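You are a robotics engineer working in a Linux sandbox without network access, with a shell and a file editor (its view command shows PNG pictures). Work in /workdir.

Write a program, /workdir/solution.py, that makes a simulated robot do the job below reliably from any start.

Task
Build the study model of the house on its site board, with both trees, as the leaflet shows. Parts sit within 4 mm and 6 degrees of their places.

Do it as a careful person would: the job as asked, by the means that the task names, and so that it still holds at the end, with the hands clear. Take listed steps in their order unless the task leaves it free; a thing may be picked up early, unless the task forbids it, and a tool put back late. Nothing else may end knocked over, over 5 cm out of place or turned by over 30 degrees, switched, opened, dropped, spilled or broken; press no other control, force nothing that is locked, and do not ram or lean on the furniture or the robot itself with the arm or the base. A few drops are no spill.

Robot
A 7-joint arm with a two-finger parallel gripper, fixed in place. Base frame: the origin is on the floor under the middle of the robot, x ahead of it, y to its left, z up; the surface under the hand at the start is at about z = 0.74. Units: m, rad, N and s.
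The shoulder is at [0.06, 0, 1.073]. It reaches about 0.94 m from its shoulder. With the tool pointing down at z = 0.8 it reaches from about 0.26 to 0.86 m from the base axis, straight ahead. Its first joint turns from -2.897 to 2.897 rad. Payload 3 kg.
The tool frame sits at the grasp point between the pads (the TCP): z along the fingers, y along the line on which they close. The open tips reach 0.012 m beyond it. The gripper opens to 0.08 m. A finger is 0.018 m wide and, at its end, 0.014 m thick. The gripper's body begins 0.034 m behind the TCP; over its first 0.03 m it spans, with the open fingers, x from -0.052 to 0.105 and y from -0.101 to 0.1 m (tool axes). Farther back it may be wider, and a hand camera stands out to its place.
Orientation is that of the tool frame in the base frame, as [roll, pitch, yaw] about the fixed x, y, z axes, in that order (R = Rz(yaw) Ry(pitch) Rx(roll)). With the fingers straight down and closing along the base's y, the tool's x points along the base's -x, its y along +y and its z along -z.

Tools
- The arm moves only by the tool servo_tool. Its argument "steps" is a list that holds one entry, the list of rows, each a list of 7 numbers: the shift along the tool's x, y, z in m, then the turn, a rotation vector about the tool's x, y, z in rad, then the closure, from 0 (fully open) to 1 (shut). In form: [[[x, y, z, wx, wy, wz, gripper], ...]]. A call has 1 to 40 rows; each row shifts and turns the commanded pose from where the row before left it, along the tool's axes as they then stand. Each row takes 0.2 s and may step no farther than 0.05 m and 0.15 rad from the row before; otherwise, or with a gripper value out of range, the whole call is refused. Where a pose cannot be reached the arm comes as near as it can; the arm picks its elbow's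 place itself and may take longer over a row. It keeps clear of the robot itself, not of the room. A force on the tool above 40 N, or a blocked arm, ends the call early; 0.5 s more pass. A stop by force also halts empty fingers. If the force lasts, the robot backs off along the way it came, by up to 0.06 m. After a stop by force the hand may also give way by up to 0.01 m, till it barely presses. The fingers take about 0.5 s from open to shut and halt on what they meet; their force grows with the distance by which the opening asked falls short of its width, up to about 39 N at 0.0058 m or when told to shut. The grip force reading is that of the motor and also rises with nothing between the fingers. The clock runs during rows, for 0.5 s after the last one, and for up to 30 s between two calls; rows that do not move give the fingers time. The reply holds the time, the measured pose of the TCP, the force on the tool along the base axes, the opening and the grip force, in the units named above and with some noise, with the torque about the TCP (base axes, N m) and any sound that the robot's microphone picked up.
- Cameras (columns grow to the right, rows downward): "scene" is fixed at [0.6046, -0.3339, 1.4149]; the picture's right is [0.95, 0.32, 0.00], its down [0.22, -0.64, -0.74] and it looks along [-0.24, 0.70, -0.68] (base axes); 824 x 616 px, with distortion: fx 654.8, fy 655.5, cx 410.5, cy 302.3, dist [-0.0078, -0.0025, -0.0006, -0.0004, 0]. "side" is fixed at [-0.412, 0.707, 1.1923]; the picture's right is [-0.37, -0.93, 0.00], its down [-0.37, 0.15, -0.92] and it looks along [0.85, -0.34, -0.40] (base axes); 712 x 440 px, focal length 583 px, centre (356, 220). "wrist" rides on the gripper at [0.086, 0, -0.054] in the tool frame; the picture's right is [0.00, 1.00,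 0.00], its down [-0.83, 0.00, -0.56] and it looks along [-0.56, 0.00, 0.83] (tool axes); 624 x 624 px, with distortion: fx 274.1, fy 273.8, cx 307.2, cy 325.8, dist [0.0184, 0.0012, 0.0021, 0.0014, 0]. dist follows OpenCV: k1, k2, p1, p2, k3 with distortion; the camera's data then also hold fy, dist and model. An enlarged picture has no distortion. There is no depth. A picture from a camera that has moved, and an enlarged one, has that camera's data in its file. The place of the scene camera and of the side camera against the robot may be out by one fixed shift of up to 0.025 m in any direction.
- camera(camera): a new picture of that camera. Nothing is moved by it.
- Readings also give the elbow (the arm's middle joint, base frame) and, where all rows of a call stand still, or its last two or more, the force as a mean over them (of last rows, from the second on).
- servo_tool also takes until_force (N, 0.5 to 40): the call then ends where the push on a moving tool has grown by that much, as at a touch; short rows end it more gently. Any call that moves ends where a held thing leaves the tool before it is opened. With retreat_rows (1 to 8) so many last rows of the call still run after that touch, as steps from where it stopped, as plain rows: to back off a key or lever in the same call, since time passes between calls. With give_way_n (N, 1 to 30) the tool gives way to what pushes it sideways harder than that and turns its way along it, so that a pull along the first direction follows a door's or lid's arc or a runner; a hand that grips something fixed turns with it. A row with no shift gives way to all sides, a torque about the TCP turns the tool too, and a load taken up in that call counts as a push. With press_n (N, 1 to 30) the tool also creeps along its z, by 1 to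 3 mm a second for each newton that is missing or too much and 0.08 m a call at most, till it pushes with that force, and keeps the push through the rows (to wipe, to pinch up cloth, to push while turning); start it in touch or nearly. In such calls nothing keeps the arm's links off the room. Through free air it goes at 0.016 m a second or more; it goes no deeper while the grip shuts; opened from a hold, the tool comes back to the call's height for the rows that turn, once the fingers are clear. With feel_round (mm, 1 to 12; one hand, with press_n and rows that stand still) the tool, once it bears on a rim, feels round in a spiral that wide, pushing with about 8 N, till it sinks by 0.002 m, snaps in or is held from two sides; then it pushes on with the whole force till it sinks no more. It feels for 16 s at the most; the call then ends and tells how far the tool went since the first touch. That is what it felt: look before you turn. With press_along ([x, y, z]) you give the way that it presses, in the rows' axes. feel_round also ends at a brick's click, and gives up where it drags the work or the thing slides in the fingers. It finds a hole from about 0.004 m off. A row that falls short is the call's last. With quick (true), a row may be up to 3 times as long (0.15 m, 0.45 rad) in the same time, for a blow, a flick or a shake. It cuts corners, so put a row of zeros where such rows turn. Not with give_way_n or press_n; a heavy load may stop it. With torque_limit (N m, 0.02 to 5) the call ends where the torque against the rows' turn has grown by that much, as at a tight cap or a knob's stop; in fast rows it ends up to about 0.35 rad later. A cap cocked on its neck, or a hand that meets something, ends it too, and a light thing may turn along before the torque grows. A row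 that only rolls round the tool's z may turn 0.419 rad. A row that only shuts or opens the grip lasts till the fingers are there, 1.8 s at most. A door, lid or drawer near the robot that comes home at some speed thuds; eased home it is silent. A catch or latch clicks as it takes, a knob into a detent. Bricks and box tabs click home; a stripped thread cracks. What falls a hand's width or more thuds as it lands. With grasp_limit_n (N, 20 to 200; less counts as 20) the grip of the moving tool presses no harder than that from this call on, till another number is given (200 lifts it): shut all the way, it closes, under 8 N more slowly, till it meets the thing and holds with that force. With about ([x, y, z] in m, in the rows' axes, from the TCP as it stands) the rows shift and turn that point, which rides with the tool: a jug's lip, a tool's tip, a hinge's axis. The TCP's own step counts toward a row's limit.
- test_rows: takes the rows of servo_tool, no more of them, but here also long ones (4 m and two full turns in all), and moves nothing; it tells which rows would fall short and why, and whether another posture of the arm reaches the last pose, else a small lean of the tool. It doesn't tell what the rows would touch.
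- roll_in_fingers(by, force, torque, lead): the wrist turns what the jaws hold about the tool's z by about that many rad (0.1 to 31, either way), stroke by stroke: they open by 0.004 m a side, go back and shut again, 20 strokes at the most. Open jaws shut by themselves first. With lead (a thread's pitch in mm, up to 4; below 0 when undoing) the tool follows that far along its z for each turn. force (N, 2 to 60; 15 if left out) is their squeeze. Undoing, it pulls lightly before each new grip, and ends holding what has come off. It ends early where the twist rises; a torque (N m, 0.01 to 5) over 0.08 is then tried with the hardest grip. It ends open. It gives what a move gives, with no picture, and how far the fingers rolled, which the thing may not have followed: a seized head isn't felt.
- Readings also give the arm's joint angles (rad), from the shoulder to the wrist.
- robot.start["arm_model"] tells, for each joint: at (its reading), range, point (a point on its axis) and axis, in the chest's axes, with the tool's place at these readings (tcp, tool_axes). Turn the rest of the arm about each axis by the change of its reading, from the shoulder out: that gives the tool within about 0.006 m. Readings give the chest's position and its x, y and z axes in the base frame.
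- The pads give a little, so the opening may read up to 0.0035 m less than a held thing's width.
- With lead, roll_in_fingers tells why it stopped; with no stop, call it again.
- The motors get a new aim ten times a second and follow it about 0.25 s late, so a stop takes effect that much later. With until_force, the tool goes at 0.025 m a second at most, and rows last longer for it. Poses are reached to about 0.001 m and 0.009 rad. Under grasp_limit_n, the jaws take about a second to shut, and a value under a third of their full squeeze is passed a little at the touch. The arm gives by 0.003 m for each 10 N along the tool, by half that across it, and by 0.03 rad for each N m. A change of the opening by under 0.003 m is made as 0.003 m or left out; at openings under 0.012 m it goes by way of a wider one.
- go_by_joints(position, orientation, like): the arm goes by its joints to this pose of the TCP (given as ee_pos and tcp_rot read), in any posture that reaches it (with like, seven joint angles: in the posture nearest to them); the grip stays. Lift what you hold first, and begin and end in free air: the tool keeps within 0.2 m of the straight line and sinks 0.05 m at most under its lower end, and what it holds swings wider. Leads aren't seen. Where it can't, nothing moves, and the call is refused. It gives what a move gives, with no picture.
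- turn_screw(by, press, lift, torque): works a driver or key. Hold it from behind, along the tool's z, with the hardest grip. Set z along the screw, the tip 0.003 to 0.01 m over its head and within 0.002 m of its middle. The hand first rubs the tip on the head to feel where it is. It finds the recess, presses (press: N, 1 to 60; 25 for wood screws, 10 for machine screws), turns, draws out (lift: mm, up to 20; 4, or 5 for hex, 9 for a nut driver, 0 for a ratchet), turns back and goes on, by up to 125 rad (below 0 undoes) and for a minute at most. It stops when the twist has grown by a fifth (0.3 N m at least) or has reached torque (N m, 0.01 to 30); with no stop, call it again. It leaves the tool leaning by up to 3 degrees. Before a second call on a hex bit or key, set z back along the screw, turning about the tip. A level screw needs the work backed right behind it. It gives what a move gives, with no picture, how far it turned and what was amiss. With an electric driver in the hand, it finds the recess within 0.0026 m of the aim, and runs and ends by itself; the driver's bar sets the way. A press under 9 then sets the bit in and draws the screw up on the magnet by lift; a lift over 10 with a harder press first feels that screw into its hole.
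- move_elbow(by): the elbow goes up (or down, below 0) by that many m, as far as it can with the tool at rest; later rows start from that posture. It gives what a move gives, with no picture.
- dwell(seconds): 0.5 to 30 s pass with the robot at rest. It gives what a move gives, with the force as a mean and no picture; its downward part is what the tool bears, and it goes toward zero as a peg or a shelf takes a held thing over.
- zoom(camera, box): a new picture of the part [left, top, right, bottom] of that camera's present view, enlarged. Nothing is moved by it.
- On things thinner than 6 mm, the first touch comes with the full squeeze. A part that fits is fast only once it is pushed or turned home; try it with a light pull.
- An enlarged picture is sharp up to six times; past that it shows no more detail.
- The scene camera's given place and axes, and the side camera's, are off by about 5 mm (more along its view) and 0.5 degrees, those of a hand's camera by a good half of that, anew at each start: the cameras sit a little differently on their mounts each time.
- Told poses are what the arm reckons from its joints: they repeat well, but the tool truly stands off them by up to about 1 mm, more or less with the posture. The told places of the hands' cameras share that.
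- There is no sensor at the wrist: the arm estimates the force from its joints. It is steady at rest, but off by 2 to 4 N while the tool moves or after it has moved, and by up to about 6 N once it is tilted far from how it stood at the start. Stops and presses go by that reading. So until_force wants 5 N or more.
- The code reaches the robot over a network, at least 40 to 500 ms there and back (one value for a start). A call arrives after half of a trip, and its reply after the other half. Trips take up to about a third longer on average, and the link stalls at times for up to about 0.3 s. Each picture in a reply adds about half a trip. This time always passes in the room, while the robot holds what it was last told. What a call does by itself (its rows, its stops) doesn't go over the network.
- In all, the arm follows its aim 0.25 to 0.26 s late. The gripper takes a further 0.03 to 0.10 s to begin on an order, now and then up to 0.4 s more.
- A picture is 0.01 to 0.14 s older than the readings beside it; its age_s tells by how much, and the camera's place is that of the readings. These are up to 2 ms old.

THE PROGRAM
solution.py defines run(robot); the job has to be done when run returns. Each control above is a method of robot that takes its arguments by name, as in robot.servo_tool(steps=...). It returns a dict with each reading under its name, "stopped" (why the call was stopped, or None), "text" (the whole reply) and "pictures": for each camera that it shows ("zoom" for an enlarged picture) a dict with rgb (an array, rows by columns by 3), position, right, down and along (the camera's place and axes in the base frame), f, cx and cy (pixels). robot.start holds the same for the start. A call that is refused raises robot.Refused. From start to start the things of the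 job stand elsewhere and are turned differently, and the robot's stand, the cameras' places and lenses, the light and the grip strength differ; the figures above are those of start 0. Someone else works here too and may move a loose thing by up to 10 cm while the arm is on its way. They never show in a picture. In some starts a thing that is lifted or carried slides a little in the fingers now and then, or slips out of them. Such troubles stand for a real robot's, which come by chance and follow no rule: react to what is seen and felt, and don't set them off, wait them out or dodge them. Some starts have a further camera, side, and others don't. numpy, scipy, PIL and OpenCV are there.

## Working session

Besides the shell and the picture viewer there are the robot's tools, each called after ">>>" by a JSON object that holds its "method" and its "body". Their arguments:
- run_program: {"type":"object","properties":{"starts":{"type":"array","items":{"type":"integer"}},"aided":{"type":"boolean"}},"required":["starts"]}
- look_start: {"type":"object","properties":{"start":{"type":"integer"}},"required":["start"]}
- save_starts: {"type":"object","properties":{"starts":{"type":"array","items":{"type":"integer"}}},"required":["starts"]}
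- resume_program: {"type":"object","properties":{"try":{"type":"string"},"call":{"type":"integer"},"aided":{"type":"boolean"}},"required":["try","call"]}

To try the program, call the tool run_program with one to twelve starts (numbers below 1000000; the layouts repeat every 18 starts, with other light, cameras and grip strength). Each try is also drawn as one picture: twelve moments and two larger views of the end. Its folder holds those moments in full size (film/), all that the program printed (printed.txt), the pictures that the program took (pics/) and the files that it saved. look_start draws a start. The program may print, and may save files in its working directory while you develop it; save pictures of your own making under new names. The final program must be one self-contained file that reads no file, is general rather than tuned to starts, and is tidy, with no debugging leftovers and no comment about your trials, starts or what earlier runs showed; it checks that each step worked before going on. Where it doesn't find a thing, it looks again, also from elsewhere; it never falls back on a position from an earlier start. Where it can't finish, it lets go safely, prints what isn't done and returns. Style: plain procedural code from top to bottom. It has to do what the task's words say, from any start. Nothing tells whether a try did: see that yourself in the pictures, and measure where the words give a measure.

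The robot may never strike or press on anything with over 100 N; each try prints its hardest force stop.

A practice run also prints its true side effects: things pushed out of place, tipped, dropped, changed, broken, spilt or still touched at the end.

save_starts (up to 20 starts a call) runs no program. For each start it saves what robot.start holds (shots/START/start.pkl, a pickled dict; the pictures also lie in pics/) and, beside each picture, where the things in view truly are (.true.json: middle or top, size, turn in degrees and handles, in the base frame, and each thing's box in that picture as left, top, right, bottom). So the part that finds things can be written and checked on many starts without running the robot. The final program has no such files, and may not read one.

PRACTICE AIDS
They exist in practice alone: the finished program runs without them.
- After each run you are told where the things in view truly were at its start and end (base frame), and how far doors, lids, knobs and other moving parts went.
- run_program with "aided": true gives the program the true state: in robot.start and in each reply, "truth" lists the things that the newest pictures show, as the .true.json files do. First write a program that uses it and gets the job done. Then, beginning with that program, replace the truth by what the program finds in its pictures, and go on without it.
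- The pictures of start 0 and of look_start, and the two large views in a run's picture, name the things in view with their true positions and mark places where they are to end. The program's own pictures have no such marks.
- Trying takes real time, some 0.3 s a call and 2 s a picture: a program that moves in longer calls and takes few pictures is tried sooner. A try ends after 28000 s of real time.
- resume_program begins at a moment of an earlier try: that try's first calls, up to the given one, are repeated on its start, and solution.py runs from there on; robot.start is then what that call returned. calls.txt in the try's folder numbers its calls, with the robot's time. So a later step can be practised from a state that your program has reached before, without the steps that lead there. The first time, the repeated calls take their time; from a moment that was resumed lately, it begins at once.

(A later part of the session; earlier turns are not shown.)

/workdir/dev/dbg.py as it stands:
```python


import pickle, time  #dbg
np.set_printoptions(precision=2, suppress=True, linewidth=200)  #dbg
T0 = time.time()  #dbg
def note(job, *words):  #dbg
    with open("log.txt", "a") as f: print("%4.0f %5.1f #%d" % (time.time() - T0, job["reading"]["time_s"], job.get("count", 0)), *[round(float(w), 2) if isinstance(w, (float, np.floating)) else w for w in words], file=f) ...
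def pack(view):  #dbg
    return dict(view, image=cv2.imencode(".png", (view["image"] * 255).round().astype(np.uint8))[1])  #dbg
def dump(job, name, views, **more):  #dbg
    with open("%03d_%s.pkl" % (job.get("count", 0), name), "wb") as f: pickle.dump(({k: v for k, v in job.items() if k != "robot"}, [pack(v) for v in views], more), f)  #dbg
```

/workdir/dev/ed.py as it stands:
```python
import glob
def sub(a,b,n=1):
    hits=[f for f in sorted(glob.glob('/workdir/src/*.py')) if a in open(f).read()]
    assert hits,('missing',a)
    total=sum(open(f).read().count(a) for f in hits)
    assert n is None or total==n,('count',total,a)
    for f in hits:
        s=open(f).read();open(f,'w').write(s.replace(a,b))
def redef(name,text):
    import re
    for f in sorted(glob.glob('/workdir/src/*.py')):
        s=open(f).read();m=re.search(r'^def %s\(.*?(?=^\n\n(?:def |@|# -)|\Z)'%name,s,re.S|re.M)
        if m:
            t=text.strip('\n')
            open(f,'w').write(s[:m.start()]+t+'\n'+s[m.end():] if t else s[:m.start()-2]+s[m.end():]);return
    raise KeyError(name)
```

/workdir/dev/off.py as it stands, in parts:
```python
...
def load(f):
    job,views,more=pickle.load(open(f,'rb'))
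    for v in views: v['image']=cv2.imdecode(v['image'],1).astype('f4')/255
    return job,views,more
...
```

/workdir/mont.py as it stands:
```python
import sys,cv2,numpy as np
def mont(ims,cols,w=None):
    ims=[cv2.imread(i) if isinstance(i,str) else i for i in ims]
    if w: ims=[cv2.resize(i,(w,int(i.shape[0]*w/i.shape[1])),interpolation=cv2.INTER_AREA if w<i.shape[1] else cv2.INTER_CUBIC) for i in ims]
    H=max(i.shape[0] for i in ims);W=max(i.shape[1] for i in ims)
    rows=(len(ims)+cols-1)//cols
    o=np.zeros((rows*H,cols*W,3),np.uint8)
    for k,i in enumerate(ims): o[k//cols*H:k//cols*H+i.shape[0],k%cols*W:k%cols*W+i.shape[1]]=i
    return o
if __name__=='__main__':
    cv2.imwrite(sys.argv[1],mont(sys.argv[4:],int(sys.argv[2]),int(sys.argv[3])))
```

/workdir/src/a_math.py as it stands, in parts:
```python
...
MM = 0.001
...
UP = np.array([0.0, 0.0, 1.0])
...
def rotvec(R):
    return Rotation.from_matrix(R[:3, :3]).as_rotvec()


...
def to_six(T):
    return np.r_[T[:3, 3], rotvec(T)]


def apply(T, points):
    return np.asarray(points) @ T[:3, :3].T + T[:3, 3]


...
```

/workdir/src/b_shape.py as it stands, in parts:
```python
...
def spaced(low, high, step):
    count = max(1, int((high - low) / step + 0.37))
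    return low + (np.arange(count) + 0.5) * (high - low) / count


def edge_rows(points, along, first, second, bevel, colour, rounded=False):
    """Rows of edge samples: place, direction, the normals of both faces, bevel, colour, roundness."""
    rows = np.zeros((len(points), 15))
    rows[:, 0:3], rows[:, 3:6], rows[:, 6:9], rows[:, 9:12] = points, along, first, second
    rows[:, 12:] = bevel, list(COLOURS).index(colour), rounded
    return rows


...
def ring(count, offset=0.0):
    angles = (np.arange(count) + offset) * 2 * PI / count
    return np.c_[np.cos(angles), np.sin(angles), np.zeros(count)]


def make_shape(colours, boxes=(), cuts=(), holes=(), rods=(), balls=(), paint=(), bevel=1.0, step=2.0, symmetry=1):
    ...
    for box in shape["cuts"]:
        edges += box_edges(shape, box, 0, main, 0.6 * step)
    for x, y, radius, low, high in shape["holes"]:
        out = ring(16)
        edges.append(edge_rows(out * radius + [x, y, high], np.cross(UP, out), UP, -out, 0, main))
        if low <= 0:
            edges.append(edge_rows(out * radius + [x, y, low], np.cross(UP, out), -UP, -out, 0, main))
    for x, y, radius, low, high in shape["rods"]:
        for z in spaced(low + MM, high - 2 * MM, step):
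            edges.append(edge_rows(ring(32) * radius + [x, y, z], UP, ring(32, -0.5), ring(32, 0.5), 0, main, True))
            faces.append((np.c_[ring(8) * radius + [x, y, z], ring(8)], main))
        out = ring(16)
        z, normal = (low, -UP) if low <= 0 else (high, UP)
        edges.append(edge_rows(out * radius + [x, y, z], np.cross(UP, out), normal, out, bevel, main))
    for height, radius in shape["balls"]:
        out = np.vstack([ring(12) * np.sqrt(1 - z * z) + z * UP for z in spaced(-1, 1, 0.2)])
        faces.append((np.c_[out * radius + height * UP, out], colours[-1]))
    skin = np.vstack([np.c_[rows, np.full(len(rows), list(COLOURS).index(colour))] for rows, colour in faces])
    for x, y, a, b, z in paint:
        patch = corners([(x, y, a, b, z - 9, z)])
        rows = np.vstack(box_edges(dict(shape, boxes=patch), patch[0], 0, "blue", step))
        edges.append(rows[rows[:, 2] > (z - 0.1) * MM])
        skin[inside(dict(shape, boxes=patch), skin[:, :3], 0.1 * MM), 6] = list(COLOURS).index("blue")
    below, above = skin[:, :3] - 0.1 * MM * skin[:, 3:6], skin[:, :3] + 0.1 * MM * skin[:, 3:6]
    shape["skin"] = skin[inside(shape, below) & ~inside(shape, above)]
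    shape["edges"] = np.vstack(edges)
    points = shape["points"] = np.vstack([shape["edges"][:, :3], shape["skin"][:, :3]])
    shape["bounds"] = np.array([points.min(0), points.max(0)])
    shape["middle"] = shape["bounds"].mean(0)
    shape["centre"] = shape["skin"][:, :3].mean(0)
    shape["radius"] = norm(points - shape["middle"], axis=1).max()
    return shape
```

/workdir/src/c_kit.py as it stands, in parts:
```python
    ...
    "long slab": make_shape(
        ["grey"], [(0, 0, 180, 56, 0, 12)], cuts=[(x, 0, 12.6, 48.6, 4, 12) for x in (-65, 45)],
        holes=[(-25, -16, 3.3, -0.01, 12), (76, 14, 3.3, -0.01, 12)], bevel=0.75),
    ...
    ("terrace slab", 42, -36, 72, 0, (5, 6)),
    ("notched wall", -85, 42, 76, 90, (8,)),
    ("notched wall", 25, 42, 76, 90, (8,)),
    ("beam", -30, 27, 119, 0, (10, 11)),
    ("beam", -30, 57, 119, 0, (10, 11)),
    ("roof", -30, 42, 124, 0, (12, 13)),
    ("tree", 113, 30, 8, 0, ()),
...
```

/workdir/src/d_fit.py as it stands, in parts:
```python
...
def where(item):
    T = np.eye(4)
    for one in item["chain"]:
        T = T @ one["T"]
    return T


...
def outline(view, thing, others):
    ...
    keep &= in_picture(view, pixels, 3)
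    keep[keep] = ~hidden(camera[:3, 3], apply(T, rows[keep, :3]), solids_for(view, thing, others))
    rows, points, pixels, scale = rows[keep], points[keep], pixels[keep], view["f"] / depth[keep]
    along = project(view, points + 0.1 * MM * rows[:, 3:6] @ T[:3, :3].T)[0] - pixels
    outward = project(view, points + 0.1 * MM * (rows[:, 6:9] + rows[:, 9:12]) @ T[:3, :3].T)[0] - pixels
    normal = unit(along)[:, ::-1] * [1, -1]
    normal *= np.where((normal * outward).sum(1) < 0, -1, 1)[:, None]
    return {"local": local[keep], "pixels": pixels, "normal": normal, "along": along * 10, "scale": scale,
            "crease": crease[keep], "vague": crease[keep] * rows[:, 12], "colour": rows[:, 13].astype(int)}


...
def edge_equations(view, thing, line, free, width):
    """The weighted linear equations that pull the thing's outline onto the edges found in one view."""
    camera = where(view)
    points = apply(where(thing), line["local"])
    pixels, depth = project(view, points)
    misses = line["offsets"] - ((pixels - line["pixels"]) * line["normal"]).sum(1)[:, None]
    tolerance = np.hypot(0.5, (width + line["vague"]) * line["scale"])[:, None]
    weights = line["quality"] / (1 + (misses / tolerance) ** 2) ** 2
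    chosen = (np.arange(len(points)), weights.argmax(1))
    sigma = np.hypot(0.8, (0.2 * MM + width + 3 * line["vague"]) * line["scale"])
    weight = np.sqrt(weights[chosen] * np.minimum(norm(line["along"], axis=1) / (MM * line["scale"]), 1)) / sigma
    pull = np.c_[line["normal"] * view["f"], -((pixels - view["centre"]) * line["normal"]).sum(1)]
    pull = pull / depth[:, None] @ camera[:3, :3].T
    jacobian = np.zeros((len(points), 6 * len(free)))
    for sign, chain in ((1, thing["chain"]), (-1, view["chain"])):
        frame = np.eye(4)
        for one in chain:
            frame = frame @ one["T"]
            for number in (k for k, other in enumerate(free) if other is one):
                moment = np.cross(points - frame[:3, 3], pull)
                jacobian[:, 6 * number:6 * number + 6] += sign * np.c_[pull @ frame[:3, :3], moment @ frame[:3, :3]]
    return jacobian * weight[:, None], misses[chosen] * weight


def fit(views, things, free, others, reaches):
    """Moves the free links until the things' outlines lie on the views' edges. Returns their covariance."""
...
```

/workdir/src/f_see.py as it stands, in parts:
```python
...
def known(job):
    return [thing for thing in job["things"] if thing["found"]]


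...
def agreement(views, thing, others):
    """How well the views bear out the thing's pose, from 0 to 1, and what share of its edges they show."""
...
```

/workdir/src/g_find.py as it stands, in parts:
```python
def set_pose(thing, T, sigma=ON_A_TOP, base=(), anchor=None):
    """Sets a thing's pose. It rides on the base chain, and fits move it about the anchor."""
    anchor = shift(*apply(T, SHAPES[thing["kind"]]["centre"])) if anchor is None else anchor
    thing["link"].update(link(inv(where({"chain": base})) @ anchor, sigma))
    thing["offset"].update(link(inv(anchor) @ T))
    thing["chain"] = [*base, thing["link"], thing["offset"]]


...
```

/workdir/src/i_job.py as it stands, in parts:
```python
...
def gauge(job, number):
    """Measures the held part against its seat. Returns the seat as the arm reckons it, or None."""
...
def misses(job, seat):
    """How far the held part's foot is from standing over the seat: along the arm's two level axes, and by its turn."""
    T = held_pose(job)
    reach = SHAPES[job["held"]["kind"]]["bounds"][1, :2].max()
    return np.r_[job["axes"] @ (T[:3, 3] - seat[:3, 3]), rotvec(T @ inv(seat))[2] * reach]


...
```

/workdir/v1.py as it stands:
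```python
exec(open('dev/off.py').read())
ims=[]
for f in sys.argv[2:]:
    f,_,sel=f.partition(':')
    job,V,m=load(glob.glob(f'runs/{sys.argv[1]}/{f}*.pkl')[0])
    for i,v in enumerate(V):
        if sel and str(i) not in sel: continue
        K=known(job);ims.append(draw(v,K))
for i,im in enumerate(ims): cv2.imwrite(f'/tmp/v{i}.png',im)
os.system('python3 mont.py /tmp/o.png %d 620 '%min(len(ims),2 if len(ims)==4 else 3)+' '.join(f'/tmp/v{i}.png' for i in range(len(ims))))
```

>>> {"method": "run_program", "body": {"starts": [0,5,8,10,13,17]}}

```text
start 0: the program ran to its end; ended at 1227 s after 943 calls; force stops 0; side effects: none; picture: runs/022_start0/film.png
truly, at the start (base frame, m): site board middle [0.411, 0.438, 0.749], turned 139.0 degrees; window wall middle [0.241, 0.721, 0.778], turned -54.0 degrees; red wall middle [0.159, 0.715, 0.778], turned -54.0 degrees; blue wall middle [0.151, 0.606, 0.778], turned -54.0 degrees; model column middle [0.559, 0.31, 0.782], turned -47.0 degrees; model column middle [0.593, 0.274, 0.782], turned -47.0 degrees; model column middle [0.599, 0.348, 0.782], turned -47.0 degrees; model column middle [0.633, 0.312, 0.782], turned -47.0 degrees; model staircase middle [0.455, 0.181, 0.778], turned 23.0 degrees; long floor slab middle [0.584, 0.115, 0.746], turned 140.0 degrees; terrace slab middle [0.111, 0.489, 0.746], turned 142.0 degrees; notched wall middle [0.208, 0.646, 0.772], turned -54.0 degrees; notched wall middle [0.102, 0.674, 0.772], turned -54.0 degrees; roof beam middle [0.297, 0.222, 0.748], turned -50.0 degrees; roof beam middle [0.292, 0.325, 0.748], turned 112.0 degrees; roof slab middle [0.533, 0.042, 0.757], turned -45.0 degrees
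truly, at the end (base frame, m): site board middle [0.411, 0.438, 0.749], turned 139.0 degrees; window wall middle [0.241, 0.721, 0.778], turned -54.0 degrees; red wall middle [0.159, 0.714, 0.778], turned -54.0 degrees; blue wall middle [0.151, 0.606, 0.778], turned -54.0 degrees; model column middle [0.559, 0.31, 0.782], turned -46.0 degrees; model column middle [0.593, 0.273, 0.782], turned -47.0 degrees; model column middle [0.598, 0.348, 0.782], turned -47.0 degrees; model column middle [0.633, 0.31, 0.782], turned -47.0 degrees; model staircase middle [0.455, 0.181, 0.778], turned 23.0 degrees; long floor slab middle [0.584, 0.115, 0.746], turned 140.0 degrees; terrace slab middle [0.111, 0.489, 0.746], turned 142.0 degrees; notched wall middle [0.209, 0.647, 0.772], turned -55.0 degrees; notched wall middle [0.103, 0.673, 0.772], turned -54.0 degrees; roof beam middle [0.297, 0.222, 0.748], turned -50.0 degrees; roof beam middle [0.292, 0.325, 0.748], turned 112.0 degrees; roof slab middle [0.533, 0.042, 0.757], turned -45.0 degrees
{'top': 0}
column 40 [11.2] [40]
column 40 [11.2] [40]
column 40 [11.2] [40]
column 40 [11.2] [40]
red wall 40 [11.2] [40]
notched wall 40 [11.2] [40]
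notched wall 40 [11.2] [40]

start 5: the program ran to its end; ended at 935 s after 942 calls; force stops 0; side effects: none; picture: runs/022_start5/film.png
truly, at the start (base frame, m): site board middle [0.495, -0.032, 0.749], turned -95.0 degrees; window wall middle [0.607, 0.253, 0.778], turned -105.0 degrees; red wall middle [0.55, 0.313, 0.778], turned -105.0 degrees; blue wall middle [0.461, 0.25, 0.778], turned -105.0 degrees; model column middle [0.482, -0.282, 0.782], turned -88.0 degrees; model column middle [0.484, -0.332, 0.782], turned -88.0 degrees; model column middle [0.537, -0.279, 0.782], turned -88.0 degrees; model column middle [0.539, -0.329, 0.782], turned -88.0 degrees; model staircase middle [0.694, -0.381, 0.778], turned -6.0 degrees; long floor slab middle [0.407, -0.361, 0.746], turned -92.0 degrees; terrace slab middle [0.328, 0.235, 0.746], turned 164.0 degrees; notched wall middle [0.528, 0.232, 0.772], turned -105.0 degrees; notched wall middle [0.483, 0.331, 0.772], turned -105.0 degrees; roof beam middle [0.329, -0.01, 0.748], turned 95.0 degrees; roof beam middle [0.285, -0.041, 0.748], turned 98.0 degrees; roof slab middle [0.314, -0.304, 0.757], turned 105.0 degrees
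truly, at the end (base frame, m): site board middle [0.495, -0.032, 0.749], turned -95.0 degrees; window wall middle [0.608, 0.254, 0.778], turned -105.0 degrees; red wall middle [0.55, 0.312, 0.778], turned -105.0 degrees; blue wall middle [0.461, 0.25, 0.778], turned -105.0 degrees; model column middle [0.48, -0.282, 0.782], turned -87.0 degrees; model column middle [0.483, -0.333, 0.782], turned -88.0 degrees; model column middle [0.537, -0.279, 0.782], turned -87.0 degrees; model column middle [0.537, -0.33, 0.782], turned -88.0 degrees; model staircase middle [0.694, -0.381, 0.778], turned -6.0 degrees; long floor slab middle [0.407, -0.361, 0.746], turned -92.0 degrees; terrace slab middle [0.328, 0.235, 0.746], turned 164.0 degrees; notched wall middle [0.53, 0.232, 0.772], turned -106.0 degrees; notched wall middle [0.485, 0.332, 0.772], turned -105.0 degrees; roof beam middle [0.329, -0.01, 0.748], turned 95.0 degrees; roof beam middle [0.285, -0.041, 0.748], turned 98.0 degrees; roof slab middle [0.314, -0.304, 0.757], turned 105.0 degrees
{'top': -5}
column 40 [10.7 10.8 10.9 11.1] [19 17  3  1]
column 40 [10.7 10.8 10.9 11. ] [17 17  3  3]
column 40 [10.7 10.8 10.9 11. ] [10 19  7  4]
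column 40 [10.7 10.8 10.9 11.  11.1] [ 8 27  3  1  1]
red wall 40 [10.7 10.8] [27 13]
notched wall 40 [10.9 11.  11.1 11.2] [ 5 31  3  1]
notched wall 40 [10.8 10.9 11.  11.1 11.2] [ 3  2 21 11  3]

start 8: the program ran to its end; ended at 1305 s after 1297 calls; force stops 0; side effects: none; picture: runs/022_start8/film.png
truly, at the start (base frame, m): site board middle [0.385, 0.493, 0.749], turned -136.0 degrees; window wall middle [0.268, 0.727, 0.778], turned -44.0 degrees; red wall middle [0.19, 0.705, 0.778], turned -44.0 degrees; blue wall middle [0.202, 0.596, 0.778], turned -44.0 degrees; model column middle [0.557, 0.275, 0.782], turned -38.0 degrees; model column middle [0.597, 0.245, 0.782], turned -38.0 degrees; model column middle [0.591, 0.319, 0.782], turned -38.0 degrees; model column middle [0.63, 0.288, 0.782], turned -38.0 degrees; model staircase middle [0.435, 0.312, 0.778], turned -124.0 degrees; long floor slab middle [0.534, 0.179, 0.746], turned -42.0 degrees; terrace slab middle [0.127, 0.552, 0.746], turned 40.0 degrees; notched wall middle [0.251, 0.647, 0.772], turned -44.0 degrees; notched wall middle [0.142, 0.654, 0.772], turned -44.0 degrees; roof beam middle [0.3, 0.226, 0.748], turned -58.0 degrees; roof beam middle [0.321, 0.294, 0.748], turned -30.0 degrees; roof slab middle [0.549, 0.049, 0.757], turned -41.0 degrees
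truly, at the end (base frame, m): site board middle [0.385, 0.493, 0.749], turned -136.0 degrees; window wall middle [0.269, 0.727, 0.778], turned -44.0 degrees; red wall middle [0.19, 0.705, 0.778], turned -44.0 degrees; blue wall middle [0.203, 0.596, 0.778], turned -44.0 degrees; model column middle [0.552, 0.281, 0.783], turned -37.0 degrees; model column middle [0.588, 0.277, 0.762], turned 27.0 degrees; model column middle [0.591, 0.32, 0.782], turned -37.0 degrees; model column middle [0.66, 0.301, 0.762], turned -89.0 degrees; model staircase middle [0.435, 0.312, 0.778], turned -124.0 degrees; long floor slab middle [0.534, 0.179, 0.746], turned -42.0 degrees; terrace slab middle [0.127, 0.552, 0.746], turned 40.0 degrees; notched wall middle [0.25, 0.647, 0.772], turned -43.0 degrees; notched wall middle [0.142, 0.654, 0.772], turned -44.0 degrees; roof beam middle [0.3, 0.226, 0.748], turned -58.0 degrees; roof beam middle [0.321, 0.294, 0.748], turned -30.0 degrees; roof slab middle [0.549, 0.049, 0.757], turned -41.0 degrees
{'top': 6, 'steps': (3, 0, -3)}
column 40 [11.5 11.8] [35  5]
column 40 [11.5 11.8] [30 10]
red wall 40 [11.5 11.8] [22 18]
notched wall 40 [11.5 11.8] [ 1 39]
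notched wall 40 [11.5 11.8] [27 13]

start 10: the program ran to its end; ended at 452 s after 421 calls; force stops 2, the hardest at 281 N; side effects: none; picture: runs/022_start10/film.png
truly, at the start (base frame, m): site board middle [0.452, 0.407, 0.749], turned 55.0 degrees; window wall middle [0.38, 0.66, 0.778], turned -52.0 degrees; red wall middle [0.299, 0.649, 0.778], turned -52.0 degrees; blue wall middle [0.296, 0.54, 0.778], turned -52.0 degrees; model column middle [0.576, 0.287, 0.782], turned -61.0 degrees; model column middle [0.6, 0.243, 0.782], turned -61.0 degrees; model column middle [0.624, 0.314, 0.782], turned -61.0 degrees; model column middle [0.648, 0.27, 0.782], turned -61.0 degrees; model staircase middle [0.846, 0.124, 0.778], turned 24.0 degrees; long floor slab middle [0.707, 0.027, 0.746], turned -136.0 degrees; terrace slab middle [0.064, 0.533, 0.746], turned 94.0 degrees; notched wall middle [0.351, 0.583, 0.772], turned -52.0 degrees; notched wall middle [0.244, 0.606, 0.772], turned -52.0 degrees; roof beam middle [0.254, 0.323, 0.748], turned -26.0 degrees; roof beam middle [0.405, 0.153, 0.748], turned -42.0 degrees; roof slab middle [0.562, 0.148, 0.757], turned 120.0 degrees
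truly, at the end (base frame, m): site board middle [0.452, 0.407, 0.749], turned 55.0 degrees; window wall middle [0.381, 0.66, 0.778], turned -52.0 degrees; red wall middle [0.3, 0.649, 0.778], turned -52.0 degrees; blue wall middle [0.296, 0.541, 0.778], turned -52.0 degrees; model column middle [0.582, 0.29, 0.783], turned -64.0 degrees; model column middle [0.604, 0.241, 0.784], turned -64.0 degrees; model column middle [0.65, 0.324, 0.762], turned -67.0 degrees; model column middle [0.655, 0.269, 0.783], turned -65.0 degrees; model staircase middle [0.846, 0.124, 0.778], turned 24.0 degrees; long floor slab middle [0.707, 0.027, 0.746], turned -136.0 degrees; terrace slab middle [0.064, 0.533, 0.746], turned 94.0 degrees; notched wall middle [0.351, 0.584, 0.772], turned -52.0 degrees; notched wall middle [0.244, 0.607, 0.772], turned -51.0 degrees; roof beam middle [0.254, 0.323, 0.748], turned -26.0 degrees; roof beam middle [0.405, 0.153, 0.748], turned -42.0 degrees; roof slab middle [0.562, 0.148, 0.757], turned 120.0 degrees
{'top': 6, 'play': 0.016}
column 11 [11.5 13.3] [10  1] -12 281 N [-12.   2. -16.]
red wall 40 [11.5 11.8 12.1] [36  2  2]
notched wall 40 [11.8 12.1] [35  5]
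notched wall 21 [11.8 12.1 13. ] [14  6  1] -12 40 N  [ 0.  0. -0.]

start 13: the program ran to its end; ended at 575 s after 565 calls; force stops 6, the hardest at 40 N; side effects: none; picture: runs/022_start13/film.png
truly, at the start (base frame, m): site board middle [0.383, 0.428, 0.749], turned 135.0 degrees; window wall middle [0.262, 0.697, 0.778], turned -42.0 degrees; red wall middle [0.183, 0.673, 0.778], turned -42.0 degrees; blue wall middle [0.199, 0.565, 0.778], turned -42.0 degrees; model column middle [0.537, 0.236, 0.782], turned -45.0 degrees; model column middle [0.572, 0.201, 0.782], turned -45.0 degrees; model column middle [0.576, 0.275, 0.782], turned -45.0 degrees; model column middle [0.611, 0.24, 0.782], turned -45.0 degrees; model staircase middle [0.652, 0.135, 0.778], turned -147.0 degrees; long floor slab middle [0.532, 0.088, 0.746], turned 128.0 degrees; terrace slab middle [0.06, 0.419, 0.746], turned -125.0 degrees; notched wall middle [0.246, 0.617, 0.772], turned -42.0 degrees; notched wall middle [0.137, 0.621, 0.772], turned -42.0 degrees; roof beam middle [0.226, 0.286, 0.748], turned -2.0 degrees; roof beam middle [0.389, 0.19, 0.748], turned -81.0 degrees; roof slab middle [0.479, 0.02, 0.757], turned -47.0 degrees
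truly, at the end (base frame, m): site board middle [0.383, 0.428, 0.749], turned 135.0 degrees; window wall middle [0.261, 0.697, 0.778], turned -42.0 degrees; red wall middle [0.183, 0.673, 0.778], turned -42.0 degrees; blue wall middle [0.199, 0.565, 0.778], turned -42.0 degrees; model column middle [0.536, 0.235, 0.782], turned -46.0 degrees; model column middle [0.571, 0.2, 0.782], turned -45.0 degrees; model column middle [0.575, 0.274, 0.782], turned -45.0 degrees; model column middle [0.61, 0.239, 0.782], turned -45.0 degrees; model staircase middle [0.652, 0.135, 0.778], turned -147.0 degrees; long floor slab middle [0.532, 0.088, 0.746], turned 128.0 degrees; terrace slab middle [0.06, 0.419, 0.746], turned -125.0 degrees; notched wall middle [0.245, 0.617, 0.772], turned -42.0 degrees; notched wall middle [0.136, 0.621, 0.772], turned -42.0 degrees; roof beam middle [0.226, 0.286, 0.748], turned -2.0 degrees; roof beam middle [0.389, 0.19, 0.748], turned -81.0 degrees; roof slab middle [0.479, 0.02, 0.757], turned -47.0 degrees
{'top': 6, 'pitch': 0.26}
column 25 [11.6 11.9 12.2] [ 3 21  1] -12 40 N  [ 0. -0.  0.]
column 38 [11.6 11.9 12.2] [ 2 32  4] -12 40 N  [ 0. -0.  0.]
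column 1 [11.9] [1] -12 40 N  [-0.  0. -1.]
column 11 [11.9 12.2 13.2] [9 1 1] -12 40 N  [ 0.  0. -0.]
red wall 13 [11.9 20.5] [12  1] -12 40 N  [ 1. -0.  0.]
notched wall 26 [11.9] [26] -12 40 N  [-0. -0.  0.]
notched wall 40 [11.9] [40]

start 17: the program ran to its end; ended at 684 s after 637 calls; force stops 3, the hardest at 40 N; side effects: none; picture: runs/022_start17/film.png
truly, at the start (base frame, m): site board middle [0.532, -0.097, 0.749], turned -88.0 degrees; window wall middle [0.603, 0.189, 0.778], turned -97.0 degrees; red wall middle [0.539, 0.24, 0.778], turned -97.0 degrees; blue wall middle [0.459, 0.165, 0.778], turned -97.0 degrees; model column middle [0.488, -0.329, 0.782], turned -89.0 degrees; model column middle [0.489, -0.379, 0.782], turned -89.0 degrees; model column middle [0.543, -0.329, 0.782], turned -89.0 degrees; model column middle [0.544, -0.379, 0.782], turned -89.0 degrees; model staircase middle [0.58, -0.492, 0.778], turned -78.0 degrees; long floor slab middle [0.398, -0.398, 0.746], turned -87.0 degrees; terrace slab middle [0.344, 0.272, 0.746], turned -8.0 degrees; notched wall middle [0.529, 0.156, 0.772], turned -97.0 degrees; notched wall middle [0.469, 0.248, 0.772], turned -97.0 degrees; roof beam middle [0.379, -0.062, 0.748], turned -67.0 degrees; roof beam middle [0.3, -0.05, 0.748], turned -80.0 degrees; roof slab middle [0.314, -0.428, 0.757], turned -90.0 degrees
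truly, at the end (base frame, m): site board middle [0.532, -0.097, 0.749], turned -88.0 degrees; window wall middle [0.602, 0.188, 0.778], turned -99.0 degrees; red wall middle [0.539, 0.24, 0.778], turned -99.0 degrees; blue wall middle [0.458, 0.166, 0.778], turned -98.0 degrees; model column middle [0.477, -0.329, 0.782], turned -90.0 degrees; model column middle [0.47, -0.379, 0.783], turned -90.0 degrees; model column middle [0.532, -0.329, 0.782], turned -89.0 degrees; model column middle [0.528, -0.371, 0.783], turned -90.0 degrees; model staircase middle [0.58, -0.492, 0.778], turned -78.0 degrees; long floor slab middle [0.398, -0.398, 0.746], turned -87.0 degrees; terrace slab middle [0.344, 0.272, 0.746], turned -8.0 degrees; notched wall middle [0.526, 0.156, 0.772], turned -98.0 degrees; notched wall middle [0.47, 0.25, 0.772], turned -97.0 degrees; roof beam middle [0.379, -0.062, 0.748], turned -67.0 degrees; roof beam middle [0.3, -0.05, 0.748], turned -80.0 degrees; roof slab middle [0.314, -0.428, 0.757], turned -90.0 degrees
{'top': 14}
column 29 [12.  12.2] [27  2] -12 40 N  [-0. -0.  0.]
column 40 [12.  12.2] [33  7]
column 40 [10.9 11.2 11.5 12. ] [ 1 30  1  8]
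red wall 19 [12.  18.9] [18  1] -12 40 N  [ 0. -0.  0.]
notched wall 40 [12.] [40]
notched wall 12 [12.  13.3] [11  1] -12 40 N  [ 0. -0. -0.]
```

```bash
cd /workdir && ./lg 015_start17 | awk '/=== step 16/{f=1} f' | head -24 | cut -c1-200; python3 v1.py 015_start17 254_g:01 256_c 181_c
```

```text
 870 872.7 #256 === step 16 tree 1
 871 874.2 #256 short: 8 row 5, 6, 7, 8 (row 5: joint 1 at its end (1 is at the shoulder); short by 0.036 m and 0.017 rad; another posture of the arm reaches the last pose)
 871 874.2 #256 short: 8 row 5, 6, 7, 8 (row 5: joint 1 at its end (1 is at the shoulder); short by 0.036 m and 0.017 rad; another posture of the arm reaches the last pose)
 871 874.2 #256 short: 8 row 5, 6, 7, 8 (row 5: joint 1 at its end (1 is at the shoulder); short by 0.037 m and 0.035 rad; another posture of the arm reaches the last pose)
 872 874.2 #256 short: 8 row 5, 6, 7, 8 (row 5: joint 1 at its end (1 is at the shoulder); short by 0.037 m and 0.07 rad; another posture of the arm reaches the last pose)
 872 874.2 #256 short: 8 row 5, 6, 7, 8 (row 5: joint 1 at its end (1 is at the shoulder); short by 0.035 m and 0.052 rad; another posture of the arm reaches the last pose)
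 872 874.2 #256 short: 9 row 6, 7, 8, 9 (row 6: joint 1 at its end (1 is at the shoulder); short by 0.033 m and 0.209 rad; another posture of the arm reaches the last pose)
 872 874.2 #256 short: 8 row 5, 6, 7, 8 (row 5: joint 1 at its end (1 is at the shoulder); short by 0.035 m and 0.052 rad; another posture of the arm reaches the last pose)
 872 874.2 #256 short: 9 row 6, 7, 8, 9 (row 6: joint 1 at its end (1 is at the shoulder); short by 0.034 m and 0.192 rad; another posture of the arm reaches the last pose)
 873 874.2 #256 short: 8 row 5, 6, 7, 8 (row 5: joint 1 at its end (1 is at the shoulder); short by 0.041 m and 0.017 rad; another posture of the arm reaches the last pose)
 873 874.2 #256 short: 8 row 5, 6, 7, 8 (row 5: joint 1 at its end (1 is at the shoulder); short by 0.026 m and 0.017 rad; another posture of the arm reaches the last pose)
 873 874.2 #256 short: 8 row 5, 6, 7, 8 (row 5: joint 1 at its end (1 is at the shoulder); short by 0.02 m and 0.017 rad; another posture of the arm reaches the last pose)
 873 874.2 #256 short: 8 row 5, 6, 7, 8 (row 5: joint 1 at its end (1 is at the shoulder); short by 0.047 m and 0.017 rad; another posture of the arm reaches the last pose)
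 874 874.2 #256 short: 8 row 5, 6, 7, 8 (row 5: joint 1 at its end (1 is at the shoulder); short by 0.031 m and 0.035 rad; another posture of the arm reaches the last pose)
 874 874.2 #256 short: 8 row 5, 6, 7, 8 (row 5: joint 1 at its end (1 is at the shoulder); short by 0.052 m and 0.052 rad; another posture of the arm reaches the last pose)
 874 874.2 #256 short: 8 row 5, 6, 7, 8 (row 5: joint 1 at its end (1 is at the shoulder); short by 0.028 m and 0.052 rad; another posture of the arm reaches the last pose)
 874 874.2 #256 short: 8 row 5, 6, 7, 8 (row 5: joint 1 at its end (1 is at the shoulder); short by 0.022 m and 0.052 rad; another posture of the arm reaches the last pose)
 874 874.2 #256 short: 8 row 5, 6, 7, 8 (row 5: joint 1 at its end (1 is at the shoulder); short by 0.036 m and 0.052 rad; another posture of the arm reaches the last pose)
 875 874.2 #256 short: 8 row 5, 6, 7, 8 (row 5: joint 1 at its end (1 is at the shoulder); short by 0.056 m and 0.105 rad; another posture of the arm reaches the last pose)
 875 874.2 #256 short: 8 row 5, 6, 7, 8 (row 5: joint 1 at its end (1 is at the shoulder); short by 0.048 m and 0.035 rad; another posture of the arm reaches the last pose)
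 875 874.2 #256 short: 8 row 5, 6, 7, 8 (row 5: joint 1 at its end (1 is at the shoulder); short by 0.059 m and 0.035 rad; another posture of the arm reaches the last pose)
 875 874.2 #256 short: 8 row 5, 6, 7, 8 (row 5: joint 1 at its end (1 is at the shoulder); short by 0.017 m and 0.035 rad; another posture of the arm reaches the last pose)
 875 874.2 #256 short: 8 row 5, 6, 7, 8 (row 5: joint 1 at its end (1 is at the shoulder); short by 0.038 m and 0.07 rad; another posture of the arm reaches the last pose)
 876 874.2 #256 short: 8 row 5, 6, 7, 8 (row 5: joint 1 at its end (1 is at the shoulder); short by 0.056 m and 0.052 rad; another posture of the arm reaches the last pose)
```

View /tmp/o.png

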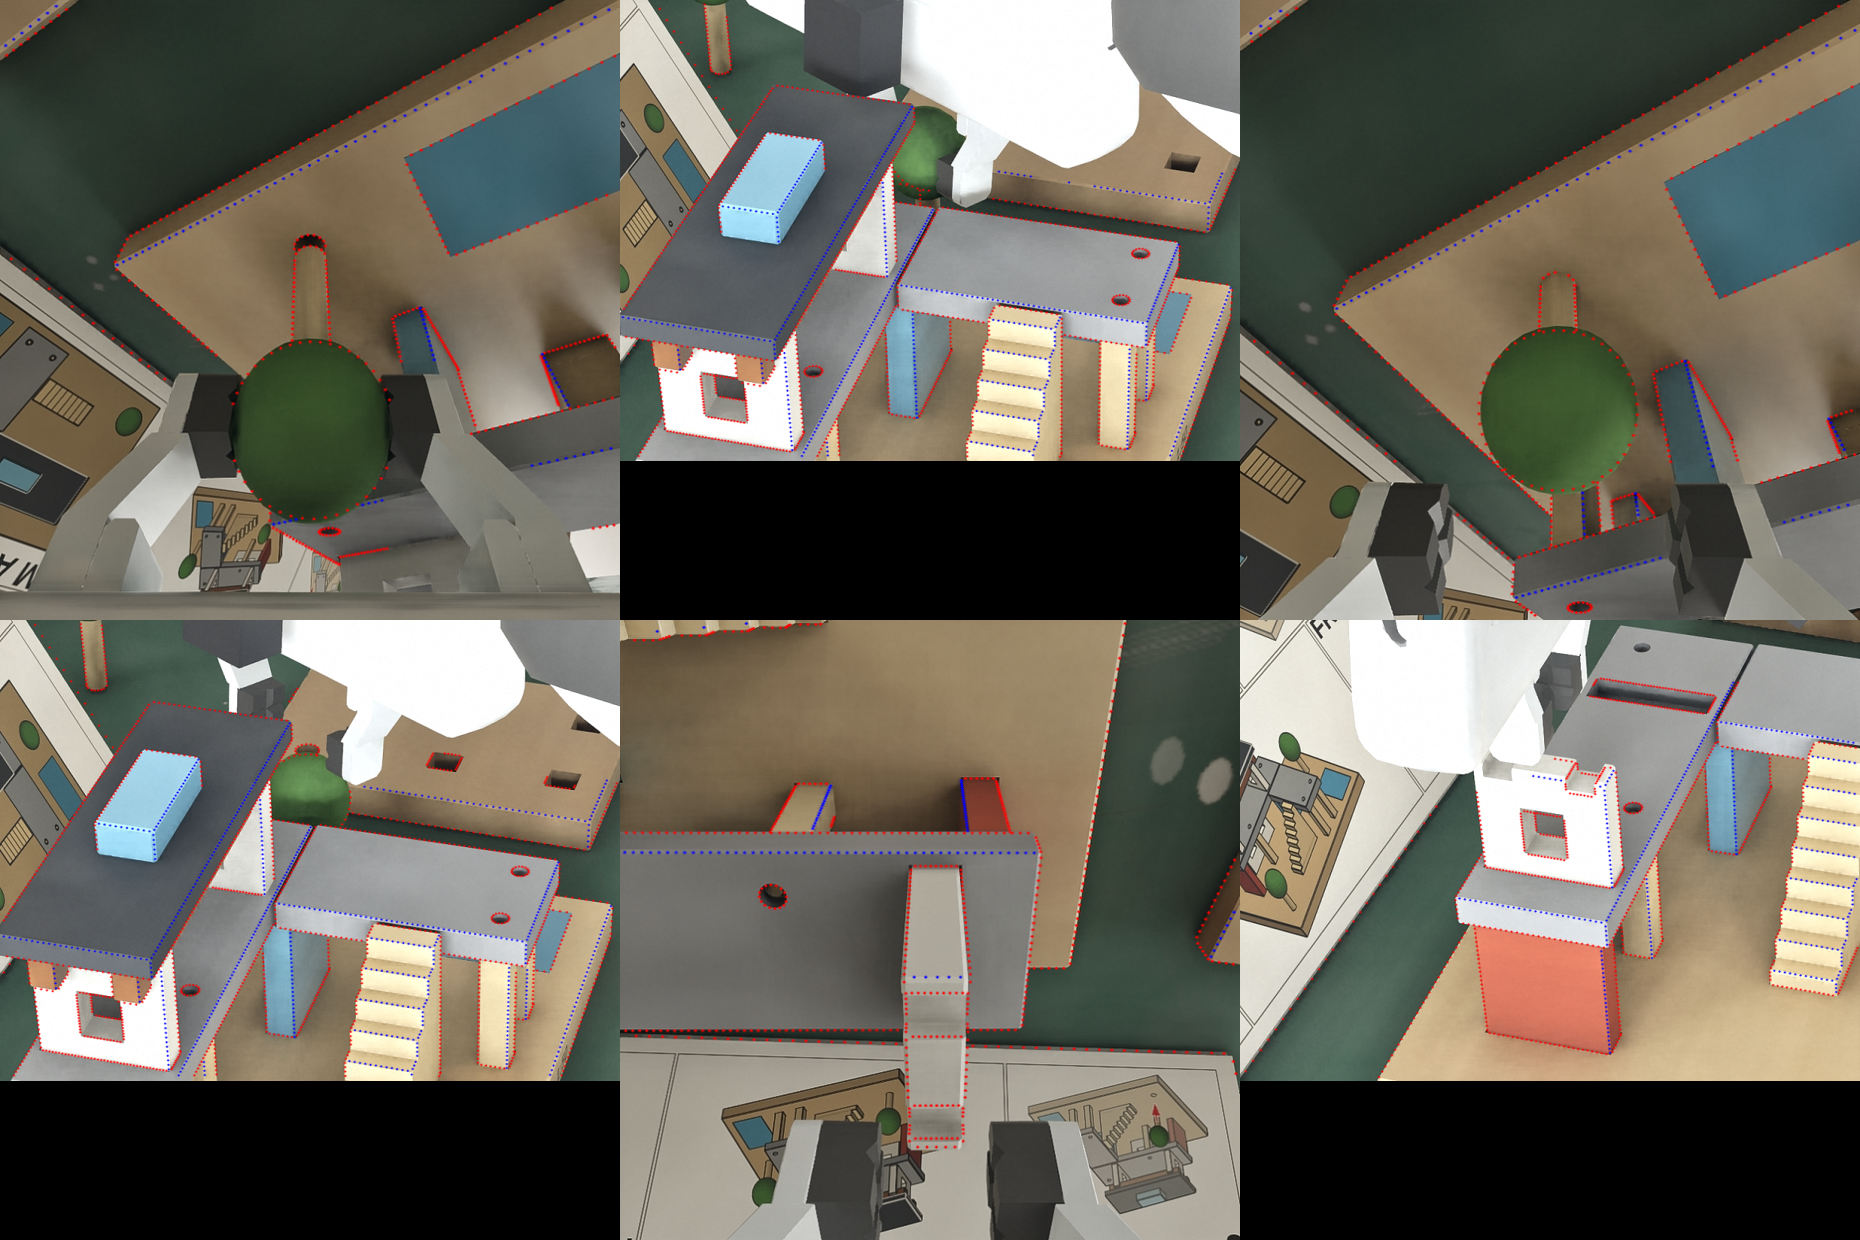

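```bash
cd /workdir && cat > /tmp/e4.py <<'EOF'
exec(open('/workdir/dev/ed.py').read())
sub('''    """Rows of edge samples: place, direction, the normals of both faces, bevel, colour, roundness."""
    rows = np.zeros((len(points), 15))''','''    """Rows of edge samples: place, direction, the normals of both faces, bevel, colour, roundness, edge number."""
    rows = np.zeros((len(points), 16))''')
sub('rows[:, 12:] = bevel','rows[:, 12:15] = bevel')
sub('''        for z in spaced(low + MM, high - 2 * MM, step):
            edges.append(edge_rows(ring(32) * radius + [x, y, z], UP, ring(32, -0.5), ring(32, 0.5), 0, main, True))
            faces.append((np.c_[ring(8) * radius + [x, y, z], ring(8)], main))
''','''        middles = [[x, y, z] for z in spaced(low + MM, high - 2 * MM, step)]
        edges.append(np.vstack([edge_rows(ring(32) * radius + middle, UP, ring(32, -0.5), ring(32, 0.5), 0, main, True)
                                for middle in middles]))
        faces += [(np.c_[ring(8) * radius + middle, ring(8)], main) for middle in middles]
''')
sub('''    shape["edges"] = np.vstack(edges)
''','''    shape["edges"] = np.vstack(edges)
    shape["edges"][:, 15] = np.repeat(1 + np.arange(len(edges)), [len(rows) for rows in edges])
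''')
sub('''"vague": crease[keep] * rows[:, 12], "colour": rows[:, 13].astype(int)}''','''"vague": crease[keep] * rows[:, 12], "colour": rows[:, 13].astype(int),
            "edge": np.unique(rows[:, 15], return_inverse=True)[1]}''')
sub('''    """The weighted linear equations that pull the thing's outline onto the edges found in one view."""''','''    """The weighted linear equations that pull the thing's outline onto the edges found in one view.

    Light and blur shift an edge as a whole, so its samples share one error besides their own.
    """''')
sub('(0.2 * MM + width + 3 * line["vague"])','(0.15 * MM + width + 0.5 * line["vague"])')
sub('''    return jacobian * weight[:, None], misses[chosen] * weight
''','''    rows = np.c_[jacobian, misses[chosen]] * weight[:, None]
    members = (line["edge"] == np.arange(line["edge"].max() + 1)[:, None]) * weight
    total = (members @ weight)[line["edge"]] + 1e-12
    shared = np.hypot(0.2, (0.1 * MM + 0.3 * line["vague"]) * line["scale"])
    rows -= ((1 - 1 / np.sqrt(1 + shared ** 2 * total)) * weight / total)[:, None] * (members @ rows)[line["edge"]]
    return rows[:, :-1], rows[:, -1]
''')
sub('for x in (-65, 45)],','for x in (-65, 45)],');sub('(x, 0, 12.6, 48.6, 4, 12)','(x, 0, 12.6, 48.6, 5, 12)')
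sub(' 42, 76, 90',' 42, 77, 90',2);sub(', 119, 0,',', 120, 0,',2);sub('42, 124, 0','42, 125, 0')
EOF
python3 /tmp/e4.py
cat > t12.py <<'EOF'
exec(open('dev/off.py').read())
for run_ in sys.argv[1:]:
  done=set()
  for f in sorted(glob.glob(f'runs/{run_}/*gauge.pkl')):
    job,V,m=pickle.load(open(f,'rb'))
    if m['number'] in done: continue
    done.add(m['number']);job,V,m=load(f);part=job['held'];hand=job['hand_link']['T'];N=hand@inv(part['nominal']);K=known(job)
    set_pose(part,N,(1.5*MM,.5*MM,.5*MM,.01,.004,.02),[job['hand_link']],hand);fit(V[:1],[part],[part['link']],K,(2,1.2));T0=where(part);s0=agreement(V[:1],part,K)[0]
    set_pose(part,T0,(4*MM,.5*MM,4*MM,.01,.15,.02),[job['hand_link']],hand);C=fit(V[:1],[part],[part['link']],K,(2,1.2,1.2));T1=where(part);s1=agreement(V[:1],part,K)[0]
    foot=lambda T:apply(inv(hand),T[:3,3])*1000
    print(f[-13:-10],part['kind'][:8],'tight',to_six(inv(hand)@T0@part['nominal'])*1000,'%.2f %.2f'%(s0,s1),'loose foot',foot(T1)-foot(T0),'pitch %.0f'%(rotvec(inv(hand)@T1@inv(T0)@hand)[1]*1000),'sd',np.sqrt(np.diag(C))[[0,2,4]]*1000)
EOF
python3 t12.py 015_start17 015_start10 | tr -s ' '
```

```text
027 blue wal tight [-0.32 0.14 -0.32 -2.08 1.32 3.13] 0.98 0.98 loose foot [ 0.31 0.03 -0.13] pitch 11 sd [0.46 0.32 9.27]
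040 red wall tight [-0.36 0.14 0.05 -2.23 1.32 3.15] 0.96 0.97 loose foot [0.1 0.03 0.25] pitch 14 sd [0.43 0.26 9.23]
053 window w tight [-0.56 0.18 -0. -2.33 0.21 0.8 ] 0.97 0.97 loose foot [-0.03 0.06 0.19] pitch 3 sd [ 0.61 0.83 10.5 ]
072 column tight [ 0.45 0.29 -0.17 -5.11 0.91 1.03] 0.84 0.84 loose foot [ 0.22 0.04 -0.17] pitch 4 sd [ 1.58 0.92 18.85]
091 column tight [ 0.18 0.14 -0.09 -0.73 0.14 0.58] 0.75 0.87 loose foot [2.66 0.03 1.29] pitch 63 sd [ 1.62 0.8 37.72]
107 column tight [ 1.02 0.16 -0.09 3.94 1.4 0.24] 0.92 0.87 loose foot [ 0.15 -0.03 0.1 ] pitch 12 sd [ 1.7 1.11 19.29]
123 column tight [-0.37 0.19 -0.05 -2.09 -0.28 1.95] 0.89 0.81 loose foot [ 1.12 0. -1.5 ] pitch 15 sd [ 1.7 0.99 20.02]
136 staircas tight [ 0.15 0.17 -0.52 0.82 1.7 0.06] 0.98 0.98 loose foot [ 0.11 -0.02 -0.1 ] pitch 2 sd [0.35 0.35 8.21]
152 long sla tight [ 0.63 0.18 -0.74 -3.84 -1.54 0.04] 0.97 0.97 loose foot [ 0.01 0.01 -0.03] pitch -0 sd [0.07 0.08 1.19]
166 terrace tight [-0.39 -0.34 0.06 0.99 -1.36 -2.76] 0.35 0.99 loose foot [-1.28 0.66 3.67] pitch -110 sd [0.08 0.13 2.8 ]
179 notched tight [0.67 0.2 0.55 4.37 1.66 1.31] 0.98 0.98 loose foot [-0.04 -0.02 0.09] pitch 2 sd [0.32 0.21 4.14]
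189 notched tight [-0.46 0.18 0.26 2.57 -0.91 1.52] 0.96 0.96 loose foot [-0.24 0. 0.11] pitch -2 sd [0.32 0.22 4.17]
199 beam tight [-0.38 0.21 0.1 -0.3 0.17 -0.86] 0.97 0.97 loose foot [-0.03 0.01 0.6 ] pitch 5 sd [ 0.28 1.06 13.45]
216 beam tight [-0.21 0.2 -0.04 -0.09 0.11 0.03] 0.74 0.73 loose foot [ 0.06 0.01 -0.21] pitch 1 sd [ 0.53 1.79 34.31]
232 roof tight [-0.66 0.19 -0.06 -1.04 -1.08 1.25] 0.95 0.95 loose foot [-0.01 0.01 -0. ] pitch -0 sd [0.1 0.13 1.74]
245 tree tight [ 0.7 0.17 0.09 1.15 -0.58 -0.83] 0.69 0.75 loose foot [ 0.47 -0.05 -0.98] pitch -17 sd [ 0.83 0.58 12.2 ]
264 tree tight [-0.01 0.24 -0.08 -5.77 -0.06 12.72] 0.77 0.83 loose foot [ 0.04 0.02 -0.27] pitch -21 sd [ 0.85 0.61 18.93]
026 blue wal tight [-1.04 -0.22 0.03 -0.56 0.42 -5.71] 0.97 0.98 loose foot [-0.08 -0.02 0.28] pitch 7 sd [0.44 0.27 9.22]
051 red wall tight [-0.16 -0.21 0.11 -0.04 -0.24 -6.64] 0.75 0.78 loose foot [-0.32 -0.02 0.71] pitch 6 sd [0.51 0.39 9.64]
066 window w tight [ 0.02 -0.26 0.05 -1.24 0.02 -4.32] 0.91 0.96 loose foot [0.54 0.02 0.39] pitch 9 sd [0.82 0.46 7.85]
184 column tight [ 0.44 -0.22 -0.25 2.57 1.22 -1.87] 0.87 0.80 loose foot [ 0.41 -0.02 -0.4 ] pitch 3 sd [ 1.83 1.16 20.91]
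195 column tight [-0.62 -0.22 -0.11 1.11 -0.04 -1.4 ] 0.76 0.74 loose foot [-0.92 0.02 -0.46] pitch -22 sd [ 1.83 1.27 47.44]
204 column tight [ 0.67 -0.2 -0.12 -3.06 0.85 0.52] 0.70 0.68 loose foot [ 0.25 0.04 -0.22] pitch 2 sd [ 1.86 1.18 21. ]
217 column tight [ 0. -0.34 0.03 3.07 0.09 -2.51] 0.69 0.90 loose foot [ 2.13 -0.11 1.12] pitch 56 sd [ 1.8 0.85 38.27]
```

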